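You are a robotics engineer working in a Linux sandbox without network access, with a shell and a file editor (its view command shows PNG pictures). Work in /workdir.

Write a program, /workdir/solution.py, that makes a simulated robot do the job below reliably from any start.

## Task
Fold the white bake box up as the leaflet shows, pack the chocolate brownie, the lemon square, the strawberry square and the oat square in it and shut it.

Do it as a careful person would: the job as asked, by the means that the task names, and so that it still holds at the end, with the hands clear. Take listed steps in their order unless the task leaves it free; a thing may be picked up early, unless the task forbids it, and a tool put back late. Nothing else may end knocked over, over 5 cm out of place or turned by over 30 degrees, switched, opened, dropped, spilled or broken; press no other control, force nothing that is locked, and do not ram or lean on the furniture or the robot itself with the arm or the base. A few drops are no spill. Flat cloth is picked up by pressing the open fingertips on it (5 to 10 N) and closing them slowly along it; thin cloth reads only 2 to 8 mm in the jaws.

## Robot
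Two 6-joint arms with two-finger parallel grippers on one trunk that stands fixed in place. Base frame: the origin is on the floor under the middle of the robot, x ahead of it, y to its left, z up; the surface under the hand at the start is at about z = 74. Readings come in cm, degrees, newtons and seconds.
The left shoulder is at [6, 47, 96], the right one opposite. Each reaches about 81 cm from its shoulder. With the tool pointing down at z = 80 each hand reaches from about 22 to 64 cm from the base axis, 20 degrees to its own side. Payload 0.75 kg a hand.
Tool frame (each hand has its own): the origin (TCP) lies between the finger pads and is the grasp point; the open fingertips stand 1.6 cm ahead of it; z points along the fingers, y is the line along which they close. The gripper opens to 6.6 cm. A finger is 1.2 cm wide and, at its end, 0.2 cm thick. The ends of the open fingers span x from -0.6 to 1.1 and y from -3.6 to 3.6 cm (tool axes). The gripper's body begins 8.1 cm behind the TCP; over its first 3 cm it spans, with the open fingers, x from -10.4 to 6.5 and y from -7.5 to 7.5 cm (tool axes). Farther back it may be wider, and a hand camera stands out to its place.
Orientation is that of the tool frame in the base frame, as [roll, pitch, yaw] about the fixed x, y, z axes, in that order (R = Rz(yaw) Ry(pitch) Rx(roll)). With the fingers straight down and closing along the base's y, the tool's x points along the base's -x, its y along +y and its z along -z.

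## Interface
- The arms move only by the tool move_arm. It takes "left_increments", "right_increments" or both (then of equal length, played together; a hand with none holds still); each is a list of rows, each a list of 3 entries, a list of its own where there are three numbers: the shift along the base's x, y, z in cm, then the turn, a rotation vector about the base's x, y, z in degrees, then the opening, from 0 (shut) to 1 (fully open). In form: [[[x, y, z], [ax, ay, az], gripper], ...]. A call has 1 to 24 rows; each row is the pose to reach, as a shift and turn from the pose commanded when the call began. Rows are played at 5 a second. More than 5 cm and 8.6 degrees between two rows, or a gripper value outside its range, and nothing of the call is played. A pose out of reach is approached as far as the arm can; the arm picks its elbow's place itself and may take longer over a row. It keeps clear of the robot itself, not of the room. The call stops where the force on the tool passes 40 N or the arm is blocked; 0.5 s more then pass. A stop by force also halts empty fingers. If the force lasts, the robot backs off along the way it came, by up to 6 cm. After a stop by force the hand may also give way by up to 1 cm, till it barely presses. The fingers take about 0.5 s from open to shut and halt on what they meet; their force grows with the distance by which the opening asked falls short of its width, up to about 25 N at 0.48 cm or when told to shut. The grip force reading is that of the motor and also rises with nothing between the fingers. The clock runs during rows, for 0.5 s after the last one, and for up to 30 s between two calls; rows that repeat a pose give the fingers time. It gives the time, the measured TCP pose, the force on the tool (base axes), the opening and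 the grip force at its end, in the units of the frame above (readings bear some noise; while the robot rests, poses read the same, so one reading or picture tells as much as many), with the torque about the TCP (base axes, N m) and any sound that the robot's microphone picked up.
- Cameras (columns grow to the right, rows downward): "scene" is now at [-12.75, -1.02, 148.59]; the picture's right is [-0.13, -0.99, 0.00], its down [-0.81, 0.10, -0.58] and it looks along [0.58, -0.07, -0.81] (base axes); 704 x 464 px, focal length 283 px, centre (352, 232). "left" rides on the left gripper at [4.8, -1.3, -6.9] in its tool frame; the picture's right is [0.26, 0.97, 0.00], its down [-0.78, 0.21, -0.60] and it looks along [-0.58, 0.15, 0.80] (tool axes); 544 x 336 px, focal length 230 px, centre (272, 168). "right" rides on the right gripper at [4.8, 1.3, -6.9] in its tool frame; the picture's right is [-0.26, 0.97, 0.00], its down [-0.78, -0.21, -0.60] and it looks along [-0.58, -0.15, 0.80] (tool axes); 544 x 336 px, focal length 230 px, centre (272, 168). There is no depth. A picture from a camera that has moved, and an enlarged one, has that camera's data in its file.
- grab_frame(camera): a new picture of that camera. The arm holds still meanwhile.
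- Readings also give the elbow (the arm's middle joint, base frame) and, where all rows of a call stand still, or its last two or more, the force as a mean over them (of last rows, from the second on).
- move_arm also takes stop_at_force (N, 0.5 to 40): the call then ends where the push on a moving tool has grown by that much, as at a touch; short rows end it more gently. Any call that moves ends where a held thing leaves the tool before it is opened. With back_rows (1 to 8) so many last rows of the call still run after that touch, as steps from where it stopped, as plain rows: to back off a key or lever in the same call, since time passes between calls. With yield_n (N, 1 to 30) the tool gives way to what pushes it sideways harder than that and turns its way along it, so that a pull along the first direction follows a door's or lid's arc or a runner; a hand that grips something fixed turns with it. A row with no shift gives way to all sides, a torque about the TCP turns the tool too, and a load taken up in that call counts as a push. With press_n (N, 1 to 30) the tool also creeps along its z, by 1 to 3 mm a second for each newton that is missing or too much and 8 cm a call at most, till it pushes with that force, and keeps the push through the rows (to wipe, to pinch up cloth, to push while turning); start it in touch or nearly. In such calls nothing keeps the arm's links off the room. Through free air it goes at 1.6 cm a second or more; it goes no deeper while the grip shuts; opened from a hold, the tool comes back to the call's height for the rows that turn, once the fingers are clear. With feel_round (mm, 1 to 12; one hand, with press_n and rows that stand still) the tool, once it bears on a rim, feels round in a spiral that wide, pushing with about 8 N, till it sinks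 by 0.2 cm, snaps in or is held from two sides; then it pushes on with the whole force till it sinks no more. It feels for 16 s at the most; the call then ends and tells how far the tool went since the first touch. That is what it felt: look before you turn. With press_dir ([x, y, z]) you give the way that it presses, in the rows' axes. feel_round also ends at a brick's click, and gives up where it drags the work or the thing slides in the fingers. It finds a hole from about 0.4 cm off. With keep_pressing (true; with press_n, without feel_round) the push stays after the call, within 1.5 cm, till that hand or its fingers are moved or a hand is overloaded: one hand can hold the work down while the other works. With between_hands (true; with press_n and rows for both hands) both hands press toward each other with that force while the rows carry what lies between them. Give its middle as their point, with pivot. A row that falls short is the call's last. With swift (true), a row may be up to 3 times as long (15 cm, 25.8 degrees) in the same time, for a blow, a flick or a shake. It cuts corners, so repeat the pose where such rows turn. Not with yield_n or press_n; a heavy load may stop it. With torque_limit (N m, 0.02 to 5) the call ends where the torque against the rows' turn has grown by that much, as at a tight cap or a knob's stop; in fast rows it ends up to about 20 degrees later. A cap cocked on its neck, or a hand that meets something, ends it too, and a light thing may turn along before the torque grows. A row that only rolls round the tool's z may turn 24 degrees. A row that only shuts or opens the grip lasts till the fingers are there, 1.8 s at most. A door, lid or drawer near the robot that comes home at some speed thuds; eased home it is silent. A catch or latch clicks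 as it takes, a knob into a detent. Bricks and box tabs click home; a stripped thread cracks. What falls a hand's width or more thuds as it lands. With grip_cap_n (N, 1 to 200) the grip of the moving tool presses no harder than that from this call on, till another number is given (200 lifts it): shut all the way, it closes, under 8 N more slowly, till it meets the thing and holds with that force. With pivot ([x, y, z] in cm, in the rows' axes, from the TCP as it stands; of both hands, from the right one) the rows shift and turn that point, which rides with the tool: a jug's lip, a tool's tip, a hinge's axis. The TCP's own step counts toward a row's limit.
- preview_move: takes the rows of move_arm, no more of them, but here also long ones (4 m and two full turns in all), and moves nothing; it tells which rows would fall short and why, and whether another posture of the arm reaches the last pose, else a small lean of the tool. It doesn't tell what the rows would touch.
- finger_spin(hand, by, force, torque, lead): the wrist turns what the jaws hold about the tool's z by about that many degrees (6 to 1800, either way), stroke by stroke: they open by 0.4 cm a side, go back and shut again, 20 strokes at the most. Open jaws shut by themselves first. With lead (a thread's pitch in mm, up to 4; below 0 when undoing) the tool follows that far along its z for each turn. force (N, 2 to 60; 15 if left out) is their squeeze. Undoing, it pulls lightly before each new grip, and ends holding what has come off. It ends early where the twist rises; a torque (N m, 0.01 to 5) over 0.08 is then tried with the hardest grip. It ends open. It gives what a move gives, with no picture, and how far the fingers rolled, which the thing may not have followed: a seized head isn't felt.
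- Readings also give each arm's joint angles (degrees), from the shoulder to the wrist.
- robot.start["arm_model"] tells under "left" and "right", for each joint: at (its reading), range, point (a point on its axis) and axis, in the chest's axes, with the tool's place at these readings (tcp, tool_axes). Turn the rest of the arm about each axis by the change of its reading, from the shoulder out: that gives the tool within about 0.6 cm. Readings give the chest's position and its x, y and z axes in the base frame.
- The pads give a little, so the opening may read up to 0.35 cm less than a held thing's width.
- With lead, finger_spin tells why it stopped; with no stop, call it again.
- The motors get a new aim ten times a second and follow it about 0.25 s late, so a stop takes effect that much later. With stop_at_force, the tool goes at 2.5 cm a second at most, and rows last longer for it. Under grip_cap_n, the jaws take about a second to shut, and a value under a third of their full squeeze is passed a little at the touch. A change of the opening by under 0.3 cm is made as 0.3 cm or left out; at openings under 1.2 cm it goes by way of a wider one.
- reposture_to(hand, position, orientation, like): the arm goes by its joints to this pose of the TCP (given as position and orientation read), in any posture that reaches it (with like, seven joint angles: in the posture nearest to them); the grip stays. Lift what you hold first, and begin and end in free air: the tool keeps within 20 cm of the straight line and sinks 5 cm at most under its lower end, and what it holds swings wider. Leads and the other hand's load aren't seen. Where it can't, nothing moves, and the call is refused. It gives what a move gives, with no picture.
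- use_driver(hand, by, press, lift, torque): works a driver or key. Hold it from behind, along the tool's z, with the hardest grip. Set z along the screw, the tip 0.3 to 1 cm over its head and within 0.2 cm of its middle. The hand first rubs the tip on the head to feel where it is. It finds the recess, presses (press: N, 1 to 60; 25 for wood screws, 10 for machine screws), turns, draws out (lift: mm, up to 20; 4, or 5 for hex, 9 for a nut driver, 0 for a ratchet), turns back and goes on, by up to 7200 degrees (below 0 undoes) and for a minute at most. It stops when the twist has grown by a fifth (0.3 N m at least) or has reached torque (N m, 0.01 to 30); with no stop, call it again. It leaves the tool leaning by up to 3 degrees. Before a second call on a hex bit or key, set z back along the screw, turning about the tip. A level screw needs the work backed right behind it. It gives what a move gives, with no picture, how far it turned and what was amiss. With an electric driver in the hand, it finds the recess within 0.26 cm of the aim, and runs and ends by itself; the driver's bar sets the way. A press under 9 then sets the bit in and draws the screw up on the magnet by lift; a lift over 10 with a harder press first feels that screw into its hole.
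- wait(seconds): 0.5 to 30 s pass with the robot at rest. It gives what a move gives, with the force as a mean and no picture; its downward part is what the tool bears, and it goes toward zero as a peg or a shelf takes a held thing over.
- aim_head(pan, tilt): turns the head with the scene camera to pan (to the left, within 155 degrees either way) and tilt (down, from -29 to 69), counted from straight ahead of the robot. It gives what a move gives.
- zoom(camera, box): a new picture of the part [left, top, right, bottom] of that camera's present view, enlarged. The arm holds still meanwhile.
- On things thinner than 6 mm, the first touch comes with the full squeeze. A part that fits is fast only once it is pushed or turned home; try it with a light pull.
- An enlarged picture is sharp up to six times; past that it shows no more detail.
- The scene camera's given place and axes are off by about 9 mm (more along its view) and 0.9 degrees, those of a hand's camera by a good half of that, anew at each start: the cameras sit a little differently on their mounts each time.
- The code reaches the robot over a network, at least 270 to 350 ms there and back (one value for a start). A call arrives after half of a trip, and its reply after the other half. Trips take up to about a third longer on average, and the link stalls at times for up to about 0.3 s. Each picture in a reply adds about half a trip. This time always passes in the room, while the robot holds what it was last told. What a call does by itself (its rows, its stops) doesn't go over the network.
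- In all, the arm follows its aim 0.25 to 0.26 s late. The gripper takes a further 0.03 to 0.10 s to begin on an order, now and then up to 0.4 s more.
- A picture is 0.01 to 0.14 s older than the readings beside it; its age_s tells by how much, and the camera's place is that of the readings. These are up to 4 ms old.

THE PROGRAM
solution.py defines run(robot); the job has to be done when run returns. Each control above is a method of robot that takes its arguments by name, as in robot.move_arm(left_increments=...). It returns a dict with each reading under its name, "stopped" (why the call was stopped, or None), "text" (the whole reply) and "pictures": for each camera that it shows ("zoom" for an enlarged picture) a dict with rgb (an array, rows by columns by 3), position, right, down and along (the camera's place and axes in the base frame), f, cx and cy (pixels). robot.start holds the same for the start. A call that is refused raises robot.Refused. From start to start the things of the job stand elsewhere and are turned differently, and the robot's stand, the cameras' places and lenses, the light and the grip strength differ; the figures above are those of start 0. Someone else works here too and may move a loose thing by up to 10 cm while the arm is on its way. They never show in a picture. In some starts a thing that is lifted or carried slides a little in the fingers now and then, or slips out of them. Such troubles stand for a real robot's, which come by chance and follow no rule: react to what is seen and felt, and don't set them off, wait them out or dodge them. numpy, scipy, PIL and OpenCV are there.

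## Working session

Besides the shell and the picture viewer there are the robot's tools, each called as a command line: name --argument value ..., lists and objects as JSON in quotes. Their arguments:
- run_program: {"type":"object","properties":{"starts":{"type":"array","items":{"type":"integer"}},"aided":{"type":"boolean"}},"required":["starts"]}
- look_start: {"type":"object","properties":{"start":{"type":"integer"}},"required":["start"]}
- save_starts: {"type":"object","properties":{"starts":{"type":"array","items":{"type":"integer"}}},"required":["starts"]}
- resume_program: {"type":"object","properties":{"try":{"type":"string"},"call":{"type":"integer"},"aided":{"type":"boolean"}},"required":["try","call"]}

Start 0 reads:
time: 0.0
left_position: [33.5, 11.48, 105.24]
left_orientation: [179.4, -0.5, 179.9]
left_ft_force: [0.7, 0.7, 0.1]
left_torque: [0.0, -0.03, -0.01]
left_width: 6.61
left_gripper_force: 0.1
left_joint angles: [52.2, 18.9, 0.0, 65.9, 0.1, 96.0, 52.1]
left_elbow: [15.41, 34.88, 122.5]
right_position: [33.11, -12.55, 101.61]
right_orientation: [-179.5, -0.5, -180.0]
right_ft_force: [0.0, 0.3, -0.2]
right_torque: [0.01, 0.08, -0.01]
right_width: 6.61
right_gripper_force: 0.1
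right_joint angles: [51.8, 16.3, 0.0, 76.7, 0.1, 87.7, 51.7]
right_elbow: [14.7, -35.89, 123.12]
chest position: [0.0, 0.01, 96.01]
chest axes: [[1.0, -0.0002, 0.0], [0.0002, 1.0, 0.0], [0.0, 0.0, 1.0]]
head pan, tilt: [-7.3, 54.5]
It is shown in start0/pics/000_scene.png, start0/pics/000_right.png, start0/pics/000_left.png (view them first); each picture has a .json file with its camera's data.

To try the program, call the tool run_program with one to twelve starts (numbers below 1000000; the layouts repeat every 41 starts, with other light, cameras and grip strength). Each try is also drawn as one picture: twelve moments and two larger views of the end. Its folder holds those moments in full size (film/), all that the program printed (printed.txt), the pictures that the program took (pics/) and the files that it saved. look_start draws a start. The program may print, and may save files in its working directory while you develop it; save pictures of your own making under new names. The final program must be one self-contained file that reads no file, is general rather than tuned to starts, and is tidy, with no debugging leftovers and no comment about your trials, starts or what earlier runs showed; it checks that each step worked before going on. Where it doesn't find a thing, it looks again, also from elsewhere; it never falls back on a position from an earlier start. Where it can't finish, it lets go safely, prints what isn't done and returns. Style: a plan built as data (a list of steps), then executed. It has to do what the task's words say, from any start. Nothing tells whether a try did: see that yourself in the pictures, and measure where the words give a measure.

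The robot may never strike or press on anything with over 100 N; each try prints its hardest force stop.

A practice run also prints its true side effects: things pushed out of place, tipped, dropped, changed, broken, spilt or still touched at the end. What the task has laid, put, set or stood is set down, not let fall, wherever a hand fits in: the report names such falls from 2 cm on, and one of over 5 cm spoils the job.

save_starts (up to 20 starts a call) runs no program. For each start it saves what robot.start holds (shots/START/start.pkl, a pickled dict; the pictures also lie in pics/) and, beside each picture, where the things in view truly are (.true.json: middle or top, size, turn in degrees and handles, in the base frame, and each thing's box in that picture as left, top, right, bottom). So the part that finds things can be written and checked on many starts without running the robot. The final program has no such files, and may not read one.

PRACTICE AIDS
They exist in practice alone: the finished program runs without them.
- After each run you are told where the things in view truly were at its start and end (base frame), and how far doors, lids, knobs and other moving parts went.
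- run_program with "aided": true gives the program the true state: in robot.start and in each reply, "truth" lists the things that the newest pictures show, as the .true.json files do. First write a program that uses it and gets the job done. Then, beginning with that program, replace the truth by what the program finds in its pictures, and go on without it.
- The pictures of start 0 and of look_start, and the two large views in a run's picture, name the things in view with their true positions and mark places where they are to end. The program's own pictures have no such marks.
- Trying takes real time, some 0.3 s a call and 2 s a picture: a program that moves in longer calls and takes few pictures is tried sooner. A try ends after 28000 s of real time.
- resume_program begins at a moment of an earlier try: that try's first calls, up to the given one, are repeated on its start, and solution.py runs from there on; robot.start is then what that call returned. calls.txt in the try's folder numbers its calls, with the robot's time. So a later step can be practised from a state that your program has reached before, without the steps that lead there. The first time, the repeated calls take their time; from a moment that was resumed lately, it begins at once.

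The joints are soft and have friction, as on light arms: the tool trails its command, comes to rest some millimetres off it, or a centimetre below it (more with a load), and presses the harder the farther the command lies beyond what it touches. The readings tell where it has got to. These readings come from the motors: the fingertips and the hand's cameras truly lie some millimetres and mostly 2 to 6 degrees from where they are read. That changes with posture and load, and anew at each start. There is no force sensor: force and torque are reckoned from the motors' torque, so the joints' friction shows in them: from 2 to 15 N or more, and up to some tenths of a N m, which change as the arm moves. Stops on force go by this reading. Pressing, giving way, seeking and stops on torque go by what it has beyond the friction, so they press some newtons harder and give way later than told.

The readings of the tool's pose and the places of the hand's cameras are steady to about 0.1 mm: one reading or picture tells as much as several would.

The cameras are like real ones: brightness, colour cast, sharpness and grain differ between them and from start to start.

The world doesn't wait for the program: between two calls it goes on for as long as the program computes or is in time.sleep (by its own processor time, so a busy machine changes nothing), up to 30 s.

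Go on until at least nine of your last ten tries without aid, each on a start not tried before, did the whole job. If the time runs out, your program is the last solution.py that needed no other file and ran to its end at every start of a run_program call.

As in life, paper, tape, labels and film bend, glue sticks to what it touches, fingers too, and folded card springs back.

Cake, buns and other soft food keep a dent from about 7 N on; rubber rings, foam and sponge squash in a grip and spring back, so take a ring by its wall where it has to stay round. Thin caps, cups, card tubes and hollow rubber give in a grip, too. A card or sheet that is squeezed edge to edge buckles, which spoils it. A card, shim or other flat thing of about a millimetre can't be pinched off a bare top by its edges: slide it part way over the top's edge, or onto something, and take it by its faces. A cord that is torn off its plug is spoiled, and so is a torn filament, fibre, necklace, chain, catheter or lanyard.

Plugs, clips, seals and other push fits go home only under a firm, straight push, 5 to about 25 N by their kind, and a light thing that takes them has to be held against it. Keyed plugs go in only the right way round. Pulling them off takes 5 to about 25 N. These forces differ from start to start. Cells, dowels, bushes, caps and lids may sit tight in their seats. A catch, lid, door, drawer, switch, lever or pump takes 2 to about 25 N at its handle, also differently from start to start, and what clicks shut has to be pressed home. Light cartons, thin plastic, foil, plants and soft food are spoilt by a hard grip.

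```bash
cd /workdir; ls -laR . | head -50; cat start0/pics/*.json; nproc; free -g; python3 -V
```

```text
.:
total 16
drwxr-xr-x  4 agent agent 4096 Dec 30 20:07 .
drwxr-xr-x 22 root  root  4096 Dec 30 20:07 ..
drwxr-xr-x  2 agent agent 4096 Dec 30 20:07 pics
drwxr-xr-x  3 agent agent 4096 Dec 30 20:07 start0

./pics:
total 8
drwxr-xr-x 2 agent agent 4096 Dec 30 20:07 .
drwxr-xr-x 4 agent agent 4096 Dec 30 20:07 ..

./start0:
total 12
drwxr-xr-x 3 agent agent 4096 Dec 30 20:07 .
drwxr-xr-x 4 agent agent 4096 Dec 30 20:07 ..
drwxr-xr-x 2 agent agent 4096 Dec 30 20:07 pics

./start0/pics:
total 932
drwxr-xr-x 2 agent agent   4096 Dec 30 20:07 .
drwxr-xr-x 3 agent agent   4096 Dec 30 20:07 ..
-rw-r--r-- 1 agent agent    196 Jan  1  1970 000_left.json
-rw-r--r-- 1 agent agent 293050 Jan  1  1970 000_left.png
-rw-r--r-- 1 agent agent    199 Jan  1  1970 000_right.json
-rw-r--r-- 1 agent agent 217053 Jan  1  1970 000_right.png
-rw-r--r-- 1 agent agent    197 Jan  1  1970 000_scene.json
-rw-r--r-- 1 agent agent 420154 Jan  1  1970 000_scene.png
{"position": [28.74, 10.14, 112.18], "right": [-0.2529, 0.9675, 0.0103], "down": [0.7809, 0.1978, 0.5926], "along": [0.5712, 0.1579, -0.8055], "f": 229.7, "cx": 272.0, "cy": 168.0, "age_s": 0.037}{"position": [28.32, -11.26, 108.64], "right": [0.2572, 0.9663, -0.0119], "down": [0.7802, -0.2003, 0.5926], "along": [0.5702, -0.1617, -0.8054], "f": 229.7, "cx": 272.0, "cy": 168.0, "age_s": 0.019}{"position": [-12.75, -1.02, 148.59], "right": [-0.128, -0.9918, 0.0], "down": [-0.8069, 0.1042, -0.5814], "along": [0.5766, -0.0744, -0.8136], "f": 282.7, "cx": 352.0, "cy": 232.0, "age_s": 0.023}2
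               total        used        free      shared  buff/cache   available
Mem:               3           0           3           0           0           3
Swap:              0           0           0
Python 3.13.15
```

View /workdir/start0/pics/000_scene.png

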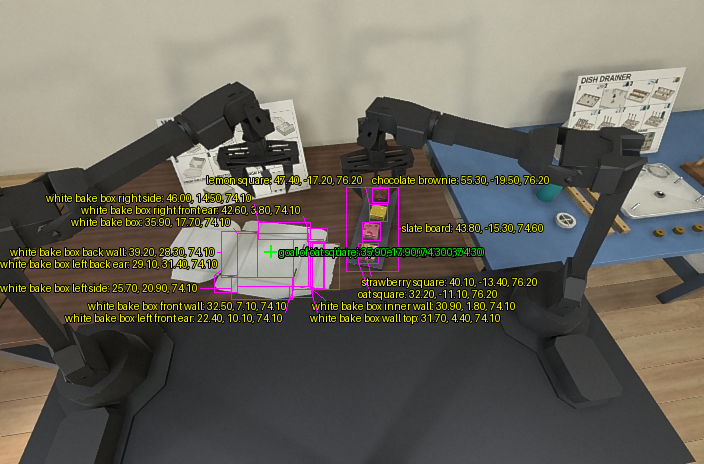

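View /workdir/start0/pics/000_right.png

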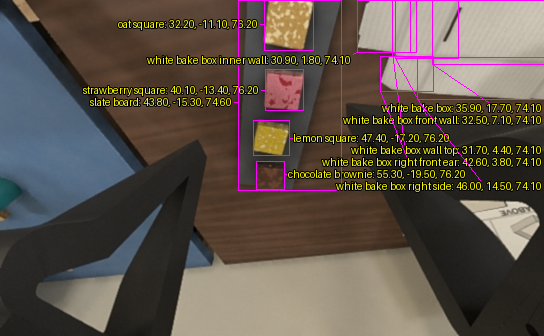

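View /workdir/start0/pics/000_left.png

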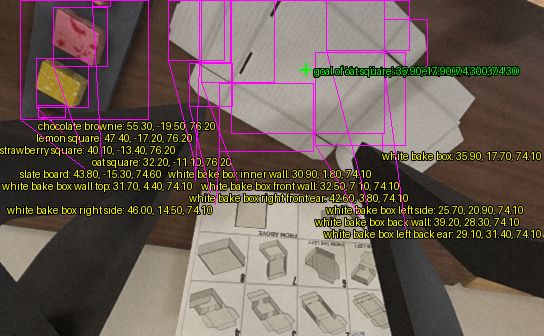

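save_starts --starts '[0,1,2,3,4,5,6,7,8,9,10,11,12,13,14,15,16,17,18,19]'

```text
shots/0: start.pkl, pics/000_scene.true.json, pics/000_right.true.json, pics/000_left.true.json
shots/1: start.pkl, pics/000_scene.true.json, pics/000_right.true.json, pics/000_left.true.json
shots/2: start.pkl, pics/000_scene.true.json, pics/000_right.true.json, pics/000_left.true.json
shots/3: start.pkl, pics/000_scene.true.json, pics/000_right.true.json, pics/000_left.true.json
shots/4: start.pkl, pics/000_scene.true.json, pics/000_right.true.json, pics/000_left.true.json
shots/5: start.pkl, pics/000_scene.true.json, pics/000_right.true.json, pics/000_left.true.json
shots/6: start.pkl, pics/000_scene.true.json, pics/000_right.true.json, pics/000_left.true.json
shots/7: start.pkl, pics/000_scene.true.json, pics/000_right.true.json, pics/000_left.true.json
shots/8: start.pkl, pics/000_scene.true.json, pics/000_right.true.json, pics/000_left.true.json
shots/9: start.pkl, pics/000_scene.true.json, pics/000_right.true.json, pics/000_left.true.json
shots/10: start.pkl, pics/000_scene.true.json, pics/000_right.true.json, pics/000_left.true.json
shots/11: start.pkl, pics/000_scene.true.json, pics/000_right.true.json, pics/000_left.true.json
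shots/12: start.pkl, pics/000_scene.true.json, pics/000_right.true.json, pics/000_left.true.json
shots/13: start.pkl, pics/000_scene.true.json, pics/000_right.true.json, pics/000_left.true.json
shots/14: start.pkl, pics/000_scene.true.json, pics/000_right.true.json, pics/000_left.true.json
shots/15: start.pkl, pics/000_scene.true.json, pics/000_right.true.json, pics/000_left.true.json
shots/16: start.pkl, pics/000_scene.true.json, pics/000_right.true.json, pics/000_left.true.json
shots/17: start.pkl, pics/000_scene.true.json, pics/000_right.true.json, pics/000_left.true.json
shots/18: start.pkl, pics/000_scene.true.json, pics/000_right.true.json, pics/000_left.true.json
shots/19: start.pkl, pics/000_scene.true.json, pics/000_right.true.json, pics/000_left.true.json
```

```bash
cd /workdir; ls -R shots | head -30; ls pics | head; cat shots/0/pics/*scene.true.json; python3 -c "
import pickle
d=pickle.load(open('shots/0/start.pkl','rb'))
for k,v in d.items():
    if k!='pictures': print(k, repr(v)[:3000])
"; pip list 2>/dev/null
```

```text
shots:
0
1
10
11
12
13
14
15
16
17
18
19
2
3
4
5
6
7
8
9

shots/0:
pics
start.pkl

shots/0/pics:
000_left.json
000_left.png
000_left.true.json
{"time_s": 0.0, "things": [{"name": "white bake box", "centre": [35.9, 17.7, 74.1], "size": [16.3, 17.3, 0.3], "yaw": -17.0, "tilt": 0, "foot_top_z": [74.0, 74.3], "box": [237, 233, 308, 286]}, {"name": "chocolate brownie", "centre": [55.3, -19.5, 76.2], "size": [5.0, 5.0, 2.0], "yaw": 71.0, "tilt": 0, "foot_top_z": [75.2, 77.2], "box": [372, 188, 388, 202]}, {"name": "white bake box inside", "top": [35.9, 17.9, 74.3], "size": [13.6, 13.6], "yaw": -17.0}, {"name": "lemon square", "centre": [47.4, -17.2, 76.2], "size": [5.0, 5.0, 2.0], "yaw": 64.0, "tilt": 0, "foot_top_z": [75.2, 77.2], "box": [369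, 204, 387, 221]}, {"name": "strawberry square", "centre": [40.1, -13.4, 76.2], "size": [5.0, 5.0, 2.0], "yaw": 70.0, "tilt": 0, "foot_top_z": [75.2, 77.2], "box": [362, 222, 380, 240]}, {"name": "oat square", "centre": [32.2, -11.1, 76.2], "size": [5.0, 5.0, 2.0], "yaw": 66.0, "tilt": 0, "foot_top_z": [75.2, 77.2], "box": [358, 243, 378, 263]}, {"name": "slate board", "centre": [43.8, -15.3, 74.6], "size": [11.0, 33.0, 1.2], "yaw": 68.0, "tilt": 0, "foot_top_z": [74.0, 75.2], "box": [346, 187, 398, 271]}, {"name": "white bake box inner wall", "centre": [30.9, 1.8, 74.1], "handles": [[30.4, 0.3, 74.1]], "moves": "turns", "axis": [-0.95, 0.3, 0.0], "pivot": [31.6, 4.1, 74.1], "now": 0.0, "shut_open": [90.0, 0.0], "box": [312, 243, 339, 289]}, {"name": "white bake box front wall", "centre": [32.5, 7.1, 74.1], "moves": "turns", "axis": [-0.95, 0.3, 0.0], "pivot": [33.3, 9.4, 74.1], "now": -0.0, "shut_open": [90.0, 0.0], "box": [293, 239, 323, 289]}, {"name": "white bake box wall top", "centre": [31.7, 4.4, 74.1], "moves": "turns", "axis": [-0.95, 0.3, 0.0], "pivot": [31.8, 4.8, 74.1], "now": -0.0, "shut_open": [90.0, 0.0], "box": [310, 242, 324, 288]}, {"name": "white bake box right front ear", "centre": [42.6, 3.8, 74.1], "handles": [[41.5, 1.8, 74.1]], "moves": "turns", "axis": [-0.95, 0.3, 0.0], "pivot": [43.6, 6.6, 74.1], "now": -0.0, "shut_open": [90.0, 0.0], "box": [307, 228, 327, 241]}, {"name": "white bake box left front ear", "centre": [22.4, 10.1, 74.1], "handles": [[22.6, 7.7, 74.1]], "moves": "turns", "axis": [-0.95, 0.3, 0.0], "pivot": [23.2, 13.0, 74.1], "now": -0.0, "shut_open": [90.0, 0.0], "box": [289, 286, 312, 297]}, {"name": "white bake box left side", "centre": [25.7, 20.9, 74.1], "moves": "turns", "axis": [0.3, 0.95, 0.0], "pivot": [28.1, 20.1, 74.1],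 "now": 0.0, "shut_open": [90.0, 0.0], "box": [231, 277, 292, 299]}, {"name": "white bake box right side", "centre": [46.0, 14.5, 74.1], "moves": "turns", "axis": [-0.3, -0.95, 0.0], "pivot": [43.6, 15.3, 74.1], "now": 0.0, "shut_open": [90.0, 0.0], "box": [258, 222, 310, 239]}, {"name": "white bake box back wall", "centre": [39.2, 28.3, 74.1], "moves": "turns", "axis": [0.95, -0.3, 0.0], "pivot": [38.4, 26.0, 74.1], "now": -0.0, "shut_open": [90.0, 0.0], "box": [221, 231, 257, 277]}, {"name": "white bake box left back ear", "centre": [29.1, 31.4, 74.1], "handles": [[30.6, 33.1, 74.1]], "moves": "turns", "axis": [0.95, -0.3, 0.0], "pivot": [28.2, 28.8, 74.1], "now": 0.0, "shut_open": [90.0, 0.0], "box": [214, 275, 237, 292]}]}stopped None
text 'time: 0.0\nleft_position: [33.5, 11.48, 105.24]\nleft_orientation: [179.4, -0.5, 179.9]\nleft_ft_force: [0.7, 0.7, 0.1]\nleft_torque: [0.0, -0.03, -0.01]\nleft_width: 6.61\nleft_gripper_force: 0.1\nleft_joint angles: [52.2, 18.9, 0.0, 65.9, 0.1, 96.0, 52.1]\nleft_elbow: [15.41, 34.88, 122.5]\nright_position: [33.11, -12.55, 101.61]\nright_orientation: [-179.5, -0.5, -180.0]\nright_ft_force: [0.0, 0.3, -0.2]\nright_torque: [0.01, 0.08, -0.01]\nright_width: 6.61\nright_gripper_force: 0.1\nright_joint angles: [51.8, 16.3, 0.0, 76.7, 0.1, 87.7, 51.7]\nright_elbow: [14.7, -35.89, 123.12]\nchest position: [0.0, 0.01, 96.01]\nchest axes: [[1.0, -0.0002, 0.0], [0.0002, 1.0, 0.0], [0.0, 0.0, 1.0]]\nhead pan, tilt: [-7.3, 54.5]'
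time 0.0
left_position [33.5, 11.48, 105.24]
left_orientation [179.4, -0.5, 179.9]
left_ft_force [0.7, 0.7, 0.1]
left_torque [0.0, -0.03, -0.01]
left_width 6.61
left_gripper_force 0.1
left_joint angles [52.2, 18.9, 0.0, 65.9, 0.1, 96.0, 52.1]
left_elbow [15.41, 34.88, 122.5]
right_position [33.11, -12.55, 101.61]
right_orientation [-179.5, -0.5, -180.0]
right_ft_force [0.0, 0.3, -0.2]
right_torque [0.01, 0.08, -0.01]
right_width 6.61
right_gripper_force 0.1
right_joint angles [51.8, 16.3, 0.0, 76.7, 0.1, 87.7, 51.7]
right_elbow [14.7, -35.89, 123.12]
chest position [0.0, 0.01, 96.01]
chest axes [[1.0, -0.0002, 0.0], [0.0002, 1.0, 0.0], [0.0, 0.0, 1.0]]
head pan, tilt [-7.3, 54.5]
arm_model {'left': {'at': [52.24, 18.85, 0.0, 65.89, 0.05, 96.04, 52.13], 'range': [[-175.0, 175.0], [-104.0, 70.0], [0.0, 0.0], [2.0, 178.0], [-175.0, 175.0], [-105.0, 126.0], [-175.0, 175.0]], 'point': [[6.0, 47.0, -4.81], [6.0, 47.0, 0.0], [6.0, 47.0, 0.0], [15.39, 34.88, 26.47], [27.58, 19.13, 28.3], [33.68, 11.26, 29.21], [33.58, 11.37, 18.74]], 'axis': [[0.0, 0.0, -1.0], [0.7906, 0.6123, 0.0], [0.0, 0.0, 0.0], [0.7906, 0.6123, 0.0], [-0.6097, 0.7873, -0.0915], [0.7907, 0.6122, -0.0009], [0.0092, -0.0103, 0.9999]], 'slides': [False, False, False, False, False, False, False], 'tcp': [33.5, 11.47, 9.24], 'tool_axes': [[-1.0, 0.0012, 0.0084], [0.0013, 0.9999, 0.0103], [-0.0084, 0.0103, -0.9999]]}, 'right': {'at': [51.79, 16.27, 0.0, 76.7, 0.12, 87.75, 51.7], 'range': [[-175.0, 175.0], [-104.0, 70.0], [0.0, 0.0], [2.0, 178.0], [-175.0, 175.0], [-105.0, 126.0], [-175.0, 175.0]], 'point': [[6.0, -47.0, -4.8], [6.0, -47.0, 0.0], [6.0, -47.0, 0.0], [14.74, -35.9, 27.13], [27.09, -20.21, 26.09], [33.27, -12.36, 25.57], [33.17, -12.45, 15.1]], 'axis': [[0.0, 0.0, 1.0], [-0.7857, 0.6186, 0.0], [0.0, 0.0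, 0.0], [-0.7857, 0.6186, 0.0], [0.6177, 0.7847, -0.0519], [-0.7857, 0.6186, 0.0021], [-0.0094, -0.0086, -0.9999]], 'slides': [False, False, False, False, False, False, False], 'tcp': [33.09, -12.54, 5.6], 'tool_axes': [[-1.0, -0.0007, 0.0086], [-0.0008, 1.0, -0.0086], [-0.0086, -0.0086, -0.9999]]}}
```

```bash
cd /workdir; python3 -c "
import json,glob
for s in range(20):
    T={}
    for c in ['scene','left','right']:
        for t in json.load(open(f'shots/{s}/pics/000_{c}.true.json'))['things']: T[t['name']]=t
    b=T['white bake box']; sl=T.get('slate board',{})
    print(s,b['centre'],b['size'],b['yaw'],'| slate',sl.get('centre'),sl.get('yaw'),sl.get('size'),[(n,t['centre'],t['size'],t['yaw']) for n,t in T.items() if 'box' not in n and 'slate' not in n])
"; python3 -c "
import importlib
for m in ['numpy','scipy','cv2','PIL','mujoco','matplotlib','torch','sklearn','skimage','numba']:
    try: print(m, importlib.import_module(m).__version__)
    except Exception as e: print(m,'no')
"; which gcc g++ cc
```

```text
0 [35.9, 17.7, 74.1] [16.3, 17.3, 0.3] -17.0 | slate [43.8, -15.3, 74.6] 68.0 [11.0, 33.0, 1.2] [('chocolate brownie', [55.3, -19.5, 76.2], [5.0, 5.0, 2.0], 71.0), ('lemon square', [47.4, -17.2, 76.2], [5.0, 5.0, 2.0], 64.0), ('strawberry square', [40.1, -13.4, 76.2], [5.0, 5.0, 2.0], 70.0), ('oat square', [32.2, -11.1, 76.2], [5.0, 5.0, 2.0], 66.0)]
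1 [36.7, 26.0, 74.1] [16.3, 17.3, 0.3] -16.0 | slate [36.6, -13.3, 74.6] -19.0 [11.0, 33.0, 1.2] [('chocolate brownie', [32.9, -25.0, 76.2], [5.0, 5.0, 2.0], -16.0), ('lemon square', [34.9, -17.0, 76.2], [5.0, 5.0, 2.0], -23.0), ('strawberry square', [38.4, -9.6, 76.2], [5.0, 5.0, 2.0], -17.0), ('oat square', [40.3, -1.6, 76.2], [5.0, 5.0, 2.0], -21.0)]
2 [32.4, 10.6, 74.1] [16.3, 17.3, 0.3] -3.0 | slate None None None [('chocolate brownie', [63.6, -16.7, 76.2], [5.0, 5.0, 2.0], 133.0), ('lemon square', [57.8, -22.5, 76.2], [5.0, 5.0, 2.0], 126.0), ('strawberry square', [51.0, -27.1, 76.2], [5.0, 5.0, 2.0], 132.0), ('oat square', [45.1, -33.0, 76.2], [5.0, 5.0, 2.0], 128.0)]
3 [47.7, 26.5, 74.1] [16.3, 17.3, 0.3] -16.0 | slate [42.1, -10.5, 74.6] -16.0 [11.0, 33.0, 1.2] [('chocolate brownie', [39.0, -22.4, 76.2], [5.0, 5.0, 2.0], -13.0), ('lemon square', [40.5, -14.3, 76.2], [5.0, 5.0, 2.0], -20.0), ('strawberry square', [43.6, -6.6, 76.2], [5.0, 5.0, 2.0], -14.0), ('oat square', [45.2, 1.4, 76.2], [5.0, 5.0, 2.0], -18.0)]
4 [34.0, 7.1, 74.1] [16.3, 17.3, 0.3] -34.0 | slate [55.6, -27.3, 74.6] -175.0 [11.0, 33.0, 1.2] [('chocolate brownie', [54.0, -15.1, 76.2], [5.0, 5.0, 2.0], -172.0), ('lemon square', [55.6, -23.2, 76.2], [5.0, 5.0, 2.0], -179.0), ('strawberry square', [55.6, -31.4, 76.2], [5.0, 5.0, 2.0], -173.0), ('oat square', [57.1, -39.5, 76.2], [5.0, 5.0, 2.0], -177.0)]
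5 [32.4, 6.6, 74.1] [16.3, 17.3, 0.3] -9.0 | slate [42.5, -37.5, 74.6] -77.0 [11.0, 33.0, 1.2] [('chocolate brownie', [30.7, -40.8, 76.2], [5.0, 5.0, 2.0], -74.0), ('lemon square', [38.5, -38.1, 76.2], [5.0, 5.0, 2.0], -81.0), ('strawberry square', [46.6, -37.0, 76.2], [5.0, 5.0, 2.0], -75.0), ('oat square', [54.4, -34.3, 76.2], [5.0, 5.0, 2.0], -79.0)]
6 [33.6, -3.8, 74.1] [16.3, 17.3, 0.3] 24.0 | slate [41.1, -30.0, 74.6] -83.0 [11.0, 33.0, 1.2] [('chocolate brownie', [29.0, -31.8, 76.2], [5.0, 5.0, 2.0], -80.0), ('lemon square', [37.0, -30.1, 76.2], [5.0, 5.0, 2.0], -87.0), ('strawberry square', [45.3, -29.9, 76.2], [5.0, 5.0, 2.0], -81.0), ('oat square', [53.3, -28.2, 76.2], [5.0, 5.0, 2.0], -85.0)]
7 [29.8, 16.1, 74.1] [16.3, 17.3, 0.3] 8.0 | slate [42.8, -27.7, 74.6] -147.0 [11.0, 33.0, 1.2] [('chocolate brownie', [35.7, -17.7, 76.2], [5.0, 5.0, 2.0], -144.0), ('lemon square', [40.8, -24.1, 76.2], [5.0, 5.0, 2.0], -151.0), ('strawberry square', [44.7, -31.4, 76.2], [5.0, 5.0, 2.0], -145.0), ('oat square', [49.9, -37.8, 76.2], [5.0, 5.0, 2.0], -149.0)]
8 [40.4, 20.9, 74.1] [16.3, 17.3, 0.3] -14.0 | slate [55.0, -20.2, 74.6] 34.0 [11.0, 33.0, 1.2] [('chocolate brownie', [62.3, -30.2, 76.2], [5.0, 5.0, 2.0], 37.0), ('lemon square', [57.0, -23.9, 76.2], [5.0, 5.0, 2.0], 30.0), ('strawberry square', [53.0, -16.6, 76.2], [5.0, 5.0, 2.0], 36.0), ('oat square', [47.8, -10.3, 76.2], [5.0, 5.0, 2.0], 32.0)]
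9 [37.4, 17.1, 74.1] [16.3, 17.3, 0.3] -17.0 | slate [52.9, -14.0, 74.6] 58.0 [11.0, 33.0, 1.2] [('chocolate brownie', [63.6, -20.1, 76.2], [5.0, 5.0, 2.0], 61.0), ('lemon square', [56.2, -16.5, 76.2], [5.0, 5.0, 2.0], 54.0), ('strawberry square', [49.7, -11.5, 76.2], [5.0, 5.0, 2.0], 60.0), ('oat square', [42.3, -7.9, 76.2], [5.0, 5.0, 2.0], 56.0)]
10 [38.2, 12.4, 74.1] [16.3, 17.3, 0.3] 11.0 | slate [51.1, -18.5, 74.6] 94.0 [11.0, 33.0, 1.2] [('chocolate brownie', [63.3, -17.2, 76.2], [5.0, 5.0, 2.0], 97.0), ('lemon square', [55.2, -18.6, 76.2], [5.0, 5.0, 2.0], 90.0), ('strawberry square', [47.0, -18.4, 76.2], [5.0, 5.0, 2.0], 96.0), ('oat square', [38.9, -19.8, 76.2], [5.0, 5.0, 2.0], 92.0)]
11 [32.5, 5.2, 74.1] [16.3, 17.3, 0.3] -22.0 | slate [45.9, -24.6, 74.6] -118.0 [11.0, 33.0, 1.2] [('chocolate brownie', [34.9, -19.1, 76.2], [5.0, 5.0, 2.0], -115.0), ('lemon square', [42.5, -22.3, 76.2], [5.0, 5.0, 2.0], -122.0), ('strawberry square', [49.4, -26.9, 76.2], [5.0, 5.0, 2.0], -116.0), ('oat square', [57.0, -30.1, 76.2], [5.0, 5.0, 2.0], -120.0)]
12 [39.9, 23.0, 74.1] [16.3, 17.3, 0.3] -12.0 | slate [54.3, -19.2, 74.6] -74.0 [11.0, 33.0, 1.2] [('chocolate brownie', [42.5, -22.9, 76.2], [5.0, 5.0, 2.0], -71.0), ('lemon square', [50.2, -19.9, 76.2], [5.0, 5.0, 2.0], -78.0), ('strawberry square', [58.3, -18.4, 76.2], [5.0, 5.0, 2.0], -72.0), ('oat square', [66.0, -15.5, 76.2], [5.0, 5.0, 2.0], -76.0)]
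13 [42.5, 7.3, 74.1] [16.3, 17.3, 0.3] -9.0 | slate [41.5, -19.4, 74.6] -99.0 [11.0, 33.0, 1.2] [('chocolate brownie', [29.2, -17.9, 76.2], [5.0, 5.0, 2.0], -96.0), ('lemon square', [37.5, -18.4, 76.2], [5.0, 5.0, 2.0], -103.0), ('strawberry square', [45.4, -20.5, 76.2], [5.0, 5.0, 2.0], -97.0), ('oat square', [53.7, -21.0, 76.2], [5.0, 5.0, 2.0], -101.0)]
14 [45.2, 21.5, 74.1] [16.3, 17.3, 0.3] -3.0 | slate [39.2, -10.0, 74.6] 50.0 [11.0, 33.0, 1.2] [('chocolate brownie', [48.9, -17.6, 76.2], [5.0, 5.0, 2.0], 53.0), ('lemon square', [42.1, -12.9, 76.2], [5.0, 5.0, 2.0], 46.0), ('strawberry square', [36.3, -7.1, 76.2], [5.0, 5.0, 2.0], 52.0), ('oat square', [29.5, -2.4, 76.2], [5.0, 5.0, 2.0], 48.0)]
15 [41.9, 8.1, 74.1] [16.3, 17.3, 0.3] -8.0 | slate [44.6, -19.1, 74.6] 93.0 [11.0, 33.0, 1.2] [('chocolate brownie', [56.8, -18.1, 76.2], [5.0, 5.0, 2.0], 96.0), ('lemon square', [48.7, -19.3, 76.2], [5.0, 5.0, 2.0], 89.0), ('strawberry square', [40.5, -18.9, 76.2], [5.0, 5.0, 2.0], 95.0), ('oat square', [32.3, -20.2, 76.2], [5.0, 5.0, 2.0], 91.0)]
16 [27.0, 19.4, 74.1] [16.3, 17.3, 0.3] 11.0 | slate [43.5, -7.5, 74.6] 114.0 [11.0, 33.0, 1.2] [('chocolate brownie', [54.6, -2.3, 76.2], [5.0, 5.0, 2.0], 117.0), ('lemon square', [47.4, -6.3, 76.2], [5.0, 5.0, 2.0], 110.0), ('strawberry square', [39.6, -8.8, 76.2], [5.0, 5.0, 2.0], 116.0), ('oat square', [32.4, -12.8, 76.2], [5.0, 5.0, 2.0], 112.0)]
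17 [31.4, 14.8, 74.1] [16.3, 17.3, 0.3] 4.0 | slate [43.0, -27.4, 74.6] 176.0 [11.0, 33.0, 1.2] [('chocolate brownie', [43.4, -15.1, 76.2], [5.0, 5.0, 2.0], 179.0), ('lemon square', [43.7, -23.3, 76.2], [5.0, 5.0, 2.0], 172.0), ('strawberry square', [42.3, -31.4, 76.2], [5.0, 5.0, 2.0], 178.0), ('oat square', [42.5, -39.7, 76.2], [5.0, 5.0, 2.0], 174.0)]
18 [48.1, 26.4, 74.1] [16.3, 17.3, 0.3] -2.0 | slate [41.0, -17.4, 74.6] 178.0 [11.0, 33.0, 1.2] [('chocolate brownie', [41.1, -5.1, 76.2], [5.0, 5.0, 2.0], -179.0), ('lemon square', [41.5, -13.3, 76.2], [5.0, 5.0, 2.0], 174.0), ('strawberry square', [40.4, -21.4, 76.2], [5.0, 5.0, 2.0], 180.0), ('oat square', [40.9, -29.7, 76.2], [5.0, 5.0, 2.0], 176.0)]
19 [45.4, 14.6, 74.1] [16.3, 17.3, 0.3] 2.0 | slate [48.9, -23.6, 74.6] -157.0 [11.0, 33.0, 1.2] [('chocolate brownie', [43.8, -12.3, 76.2], [5.0, 5.0, 2.0], -154.0), ('lemon square', [47.7, -19.6, 76.2], [5.0, 5.0, 2.0], -161.0), ('strawberry square', [50.1, -27.5, 76.2], [5.0, 5.0, 2.0], -155.0), ('oat square', [54.0, -34.8, 76.2], [5.0, 5.0, 2.0], -159.0)]
numpy 2.3.5
scipy 1.16.1
cv2 4.12.0
PIL 12.3.0
mujoco 3.10.0
matplotlib no
torch no
sklearn no
skimage no
numba nowhich: no gcc in (/usr/local/sbin:/usr/local/bin:/usr/sbin:/usr/bin:/sbin:/bin)
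which: no g++ in (/usr/local/sbin:/usr/local/bin:/usr/sbin:/usr/bin:/sbin:/bin)
which: no cc in (/usr/local/sbin:/usr/local/bin:/usr/sbin:/usr/bin:/sbin:/bin)
```

```bash
cd /workdir; python3 -c "
from PIL import Image
W=Image.new('RGB',(704*3,464*3))
for i in range(9):
    W.paste(Image.open(f'shots/{i}/pics/000_scene.png'),(704*(i%3),464*(i//3)))
W.save('/tmp/m.png')"
```

```text
(no output)
```

View /tmp/m.png

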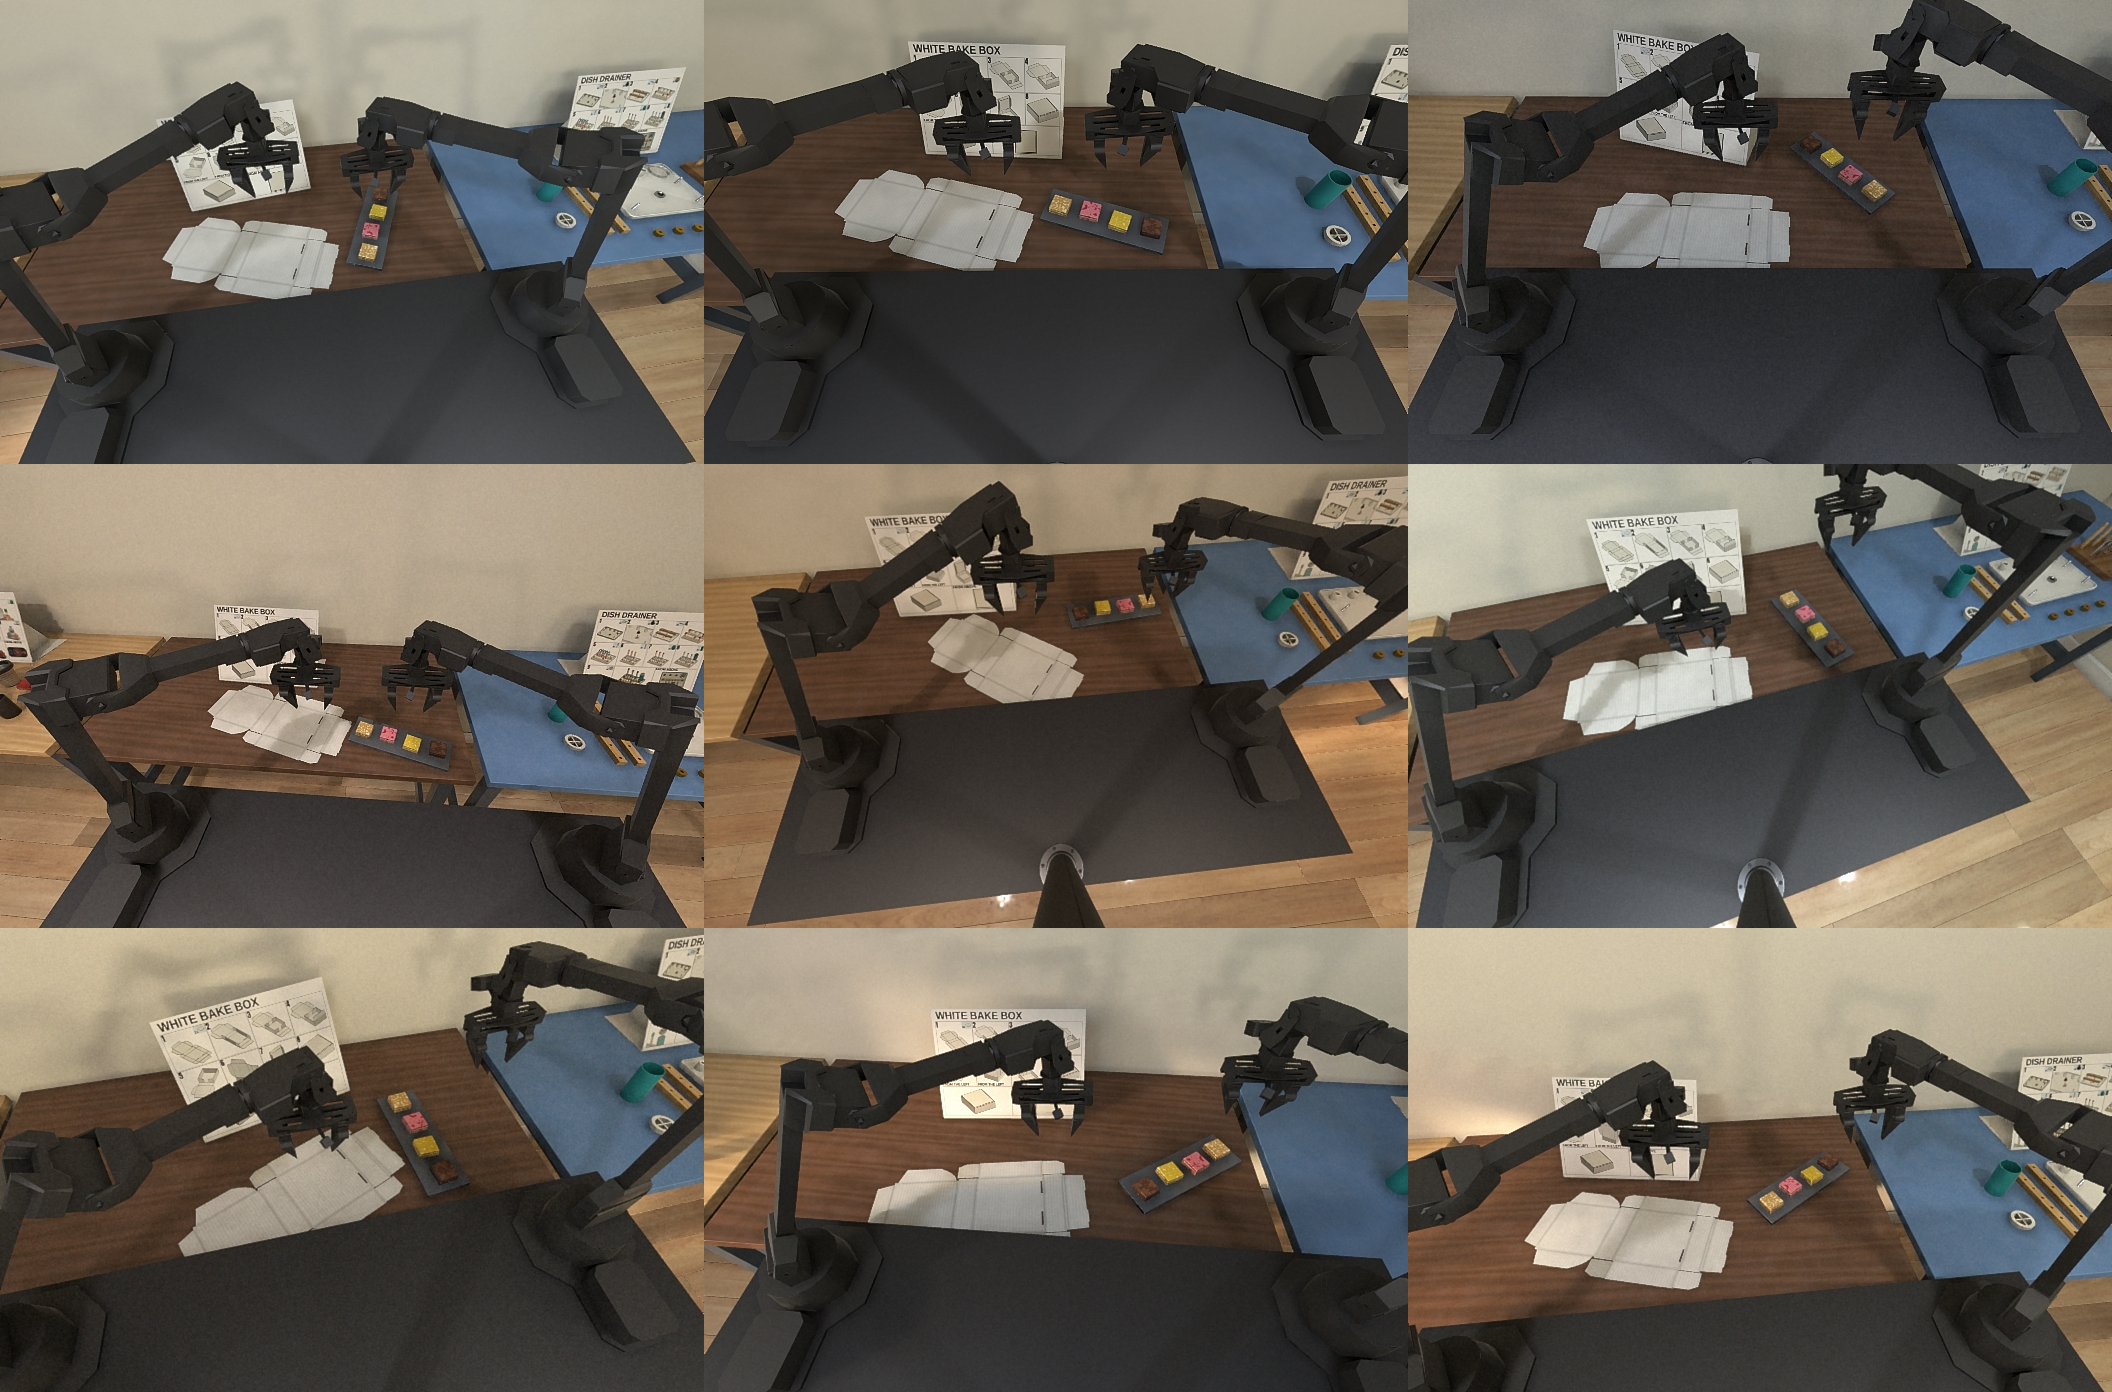

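```bash
cd /workdir; cat > solution.py <<'E'
import numpy as np
def run(robot):
    s=robot.start
    n=10
    r=robot.move_arm(left_increments=[[[0,3.0*(i+1)/1,0.0],[0,0,0],1] for i in range(n)][:n], right_increments=[[[0,-2.0*(i+1),0],[0,0,0],1] for i in range(n)])
    print(r['text'])
    print(r.keys(), r['pictures'].keys())
    r=robot.aim_head(pan=10,tilt=45)
    print(r['text'], r['pictures'].keys())
    p=robot.grab_frame(camera='scene')
    print(p.keys(), p['text'])
    p=p['pictures']['scene']
    def proj(X):
        d=np.array(X)-np.array(p['position'])
        return p['cx']+p['f']*d@np.array(p['right'])/(d@np.array(p['along'])), p['cy']+p['f']*d@np.array(p['down'])/(d@np.array(p['along']))
    u,v=proj([62,20,88])
    print(u,v)
    z=robot.zoom(camera='scene',box=[u-105,v-70,u+105,v+70]); print(z['text'], {k:(v if k!='rgb' else v.shape) for k,v in z['pictures']['zoom'].items()})
    for du in (-40,40):
        for dv in (-30,25):
            robot.zoom(camera='scene',box=[u+du-54,v+dv-36,u+du+54,v+dv+36])
    u,v=proj([38,30,74])
    robot.zoom(camera='scene',box=[u-105,v-70,u+105,v+70])
E
```

```text
(no output)
```

run_program --starts '[1]' --aided true

```text
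start 1: the program ran to its end; ended at 8 s after 9 calls; force stops 0; side effects: none; picture: runs/002_start1/film.png
truly, at the start (base frame, cm): white bake box middle [36.7, 26.0, 74.1], turned -16.0 degrees; chocolate brownie middle [32.9, -25.0, 76.2], turned -16.0 degrees; white bake box inside top [36.7, 26.2, 74.3], turned -16.0 degrees; lemon square middle [34.9, -17.0, 76.2], turned -23.0 degrees; strawberry square middle [38.4, -9.6, 76.2], turned -17.0 degrees; oat square middle [40.3, -1.6, 76.2], turned -21.0 degrees; white bake box wall top middle [32.9, 12.6, 74.1], turned to -0.0 degrees (shut 90.0, open 0.0); white bake box front wall middle [33.7, 15.3, 74.1], turned to -0.0 degrees (shut 90.0, open 0.0); white bake box inner wall middle [32.2, 10.0, 74.1], turned to 0.0 degrees (shut 90.0, open 0.0); slate board middle [36.6, -13.3, 74.6], turned -19.0 degrees; white bake box left front ear middle [23.4, 18.1, 74.1], turned to -0.0 degrees (shut 90.0, open 0.0); white bake box right front ear middle [43.8, 12.3, 74.1], turned to -0.0 degrees (shut 90.0, open 0.0); white bake box left side middle [26.5, 28.9, 74.1], turned to 0.0 degrees (shut 90.0, open 0.0); white bake box right side middle [46.9, 23.2, 74.1], turned to 0.0 degrees (shut 90.0, open 0.0); white bake box back wall middle [39.7, 36.8, 74.1], turned to -0.0 degrees (shut 90.0, open 0.0); white bake box left back ear middle [29.5, 39.6, 74.1], turned to 0.0 degrees (shut 90.0, open 0.0)
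truly, at the end (base frame, cm): white bake box middle [36.7, 26.0, 74.1], turned -16.0 degrees; chocolate brownie middle [32.9, -25.0, 76.2], turned -16.0 degrees; white bake box inside top [36.7, 26.2, 74.3], turned -16.0 degrees; lemon square middle [34.9, -17.0, 76.2], turned -23.0 degrees; strawberry square middle [38.4, -9.6, 76.2], turned -17.0 degrees; oat square middle [40.3, -1.6, 76.2], turned -21.0 degrees; white bake box left back ear middle [29.5, 39.6, 74.1], turned to 0.0 degrees (shut 90.0, open 0.0); white bake box left lid wing middle [33.4, 49.9, 74.1], turned to 0.0 degrees (shut 90.0, open 0.0); white bake box back wall middle [39.7, 36.8, 74.1], turned to -0.0 degrees (shut 90.0, open 0.0); white bake box lid middle [42.6, 47.0, 74.1], turned to 0.0 degrees (shut 90.0, open 0.0); white bake box left side middle [26.5, 28.9, 74.1], turned to 0.0 degrees (shut 90.0, open 0.0); white bake box lid flap middle [45.3, 56.7, 74.1], turned to 0.0 degrees (shut 90.0, open 0.0); white bake box right lid wing middle [51.9, 44.7, 74.1], turned to 0.0 degrees (shut 90.0, open 0.0); white bake box right back ear middle [49.9, 33.8, 74.1], turned to 0.0 degrees (shut 90.0, open 0.0); slate board middle [36.6, -13.3, 74.6], turned -19.0 degrees; white bake box right side middle [46.9, 23.2, 74.1], turned to 0.0 degrees (shut 90.0, open 0.0)
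truly, parts that move: white bake box wall top turns from 90 (shut) to 0 (open) degrees: -0 at the start, -0 to -0 on the way, -0 at the end; white bake box front wall turns from 90 (shut) to 0 (open) degrees: -0 at the start, -0 to -0 on the way, -0 at the end; white bake box inner wall turns from 90 (shut) to 0 (open) degrees: 0 at the start, 0 to 0 on the way, 0 at the end; white bake box left front ear turns from 90 (shut) to 0 (open) degrees: -0 at the start, -0 to -0 on the way, -0 at the end; white bake box right front ear turns from 90 (shut) to 0 (open) degrees: -0 at the start, -0 to -0 on the way, -0 at the end; white bake box left side turns from 90 (shut) to 0 (open) degrees: 0 at the start, 0 to 0 on the way, 0 at the end; white bake box right side turns from 90 (shut) to 0 (open) degrees: 0 at the start, 0 to 0 on the way, 0 at the end; white bake box back wall turns from 90 (shut) to 0 (open) degrees: -0 at the start, -0 to -0 on the way, -0 at the end
time: 2.7
left_position: [33.02, 43.06, 99.52]
left_orientation: [-179.9, -0.6, 179.8]
left_ft_force: [4.6, -0.7, -0.1]
left_torque: [-0.03, -0.07, 0.01]
left_width: 6.6
left_gripper_force: 0.0
left_joint angles: [8.2, -14.3, 0.0, 117.9, 0.2, 77.0, 7.9]
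left_elbow: [4.41, 47.21, 126.49]
right_position: [32.82, -33.25, 100.63]
right_orientation: [-179.8, -1.2, -179.9]
right_ft_force: [3.7, 1.9, 1.2]
right_torque: [0.02, 0.11, -0.01]
right_width: 6.6
right_gripper_force: 0.0
right_joint angles: [26.9, -9.0, 0.0, 110.5, 0.4, 79.8, 26.8]
right_elbow: [6.98, -46.5, 126.61]
left joints allow a turn about the tool's z of: [180.0, -160.0]
right joints allow a turn about the tool's z of: [140.0, -200.0]
chest position: [0.01, -0.0, 95.98]
chest axes: [[1.0, 0.0, 0.0], [0.0, 1.0, 0.0], [0.0, 0.0, 1.0]]
head pan, tilt: [-0.8, 58.4]
dict_keys(['stopped', 'text', 'time', 'left_position', 'left_orientation', 'left_ft_force', 'left_torque', 'left_width', 'left_gripper_force', 'left_joint angles', 'left_elbow', 'right_position', 'right_orientation', 'right_ft_force', 'right_torque', 'right_width', 'right_gripper_force', 'right_joint angles', 'right_elbow', "left joints allow a turn about the tool's z of", "right joints allow a turn about the tool's z of", 'chest position', 'chest axes', 'head pan, tilt', 'truth', 'pictures']) dict_keys([])
time: 4.2
left_position: [33.02, 43.22, 99.5]
left_orientation: [-179.9, -0.6, 179.9]
left_ft_force: [3.0, -0.9, -0.8]
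left_torque: [-0.01, -0.05, 0.01]
left_width: 6.6
left_gripper_force: 0.0
left_joint angles: [7.8, -14.3, 0.0, 118.0, 0.2, 77.0, 7.6]
left_elbow: [4.41, 47.21, 126.49]
right_position: [32.84, -33.39, 100.61]
right_orientation: [-179.8, -1.2, 180.0]
right_ft_force: [2.9, 1.8, -0.2]
right_torque: [0.07, -0.07, -0.02]
right_width: 6.6
right_gripper_force: 0.0
right_joint angles: [26.7, -9.1, 0.0, 110.6, 0.4, 79.8, 26.5]
right_elbow: [6.98, -46.5, 126.61]
chest position: [0.01, -0.0, 95.98]
chest axes: [[1.0, 0.0, 0.0], [0.0, 1.0, 0.0], [0.0, 0.0, 1.0]]
head pan, tilt: [9.9, 45.1] dict_keys([])
dict_keys(['stopped', 'text', 'taken', 'truth', 'pictures']) taken
333.65644583083395 198.34477966196943
3.31 times; it has an f, cx and cy of its own {'position': array([-11.81,   1.56, 149.99]), 'right': array([ 0.1726, -0.985 ,  0.    ]), 'down': array([-0.6974, -0.1222, -0.7062]), 'along': array([ 0.6956,  0.1219, -0.7081]), 'f': 1092.7, 'cx': 412.7, 'cy': 343.7, 'age_s': 0.023, 'rgb': (464, 704, 3)}
```

```bash
cd /workdir; ls -R runs/002_start1; cat runs/002_start1/calls.txt
```

```text
runs/002_start1:
calls.txt
film
film.png
pics
printed.txt
solution.py

runs/002_start1/film:
00_0s.png
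01_0s.png
02_0s.png
03_5s.png
04_5s.png
05_5s.png
06_5s.png
07_5s.png
08_5s.png
09_8s.png
10_8s.png
11_8s.png

runs/002_start1/pics:
000_left.json
000_left.png
000_right.json
000_right.png
000_scene.json
000_scene.png
003_scene.json
003_scene.png
004_zoom.json
004_zoom.png
005_zoom.json
005_zoom.png
006_zoom.json
006_zoom.png
007_zoom.json
007_zoom.png
008_zoom.json
008_zoom.png
009_zoom.json
009_zoom.png
1 2.7 s move_arm
2 4.2 s aim_head
3 4.6 s grab_frame
4 5.1 s zoom
5 5.6 s zoom
6 6.2 s zoom
7 6.7 s zoom
8 7.2 s zoom
9 7.8 s zoom
```

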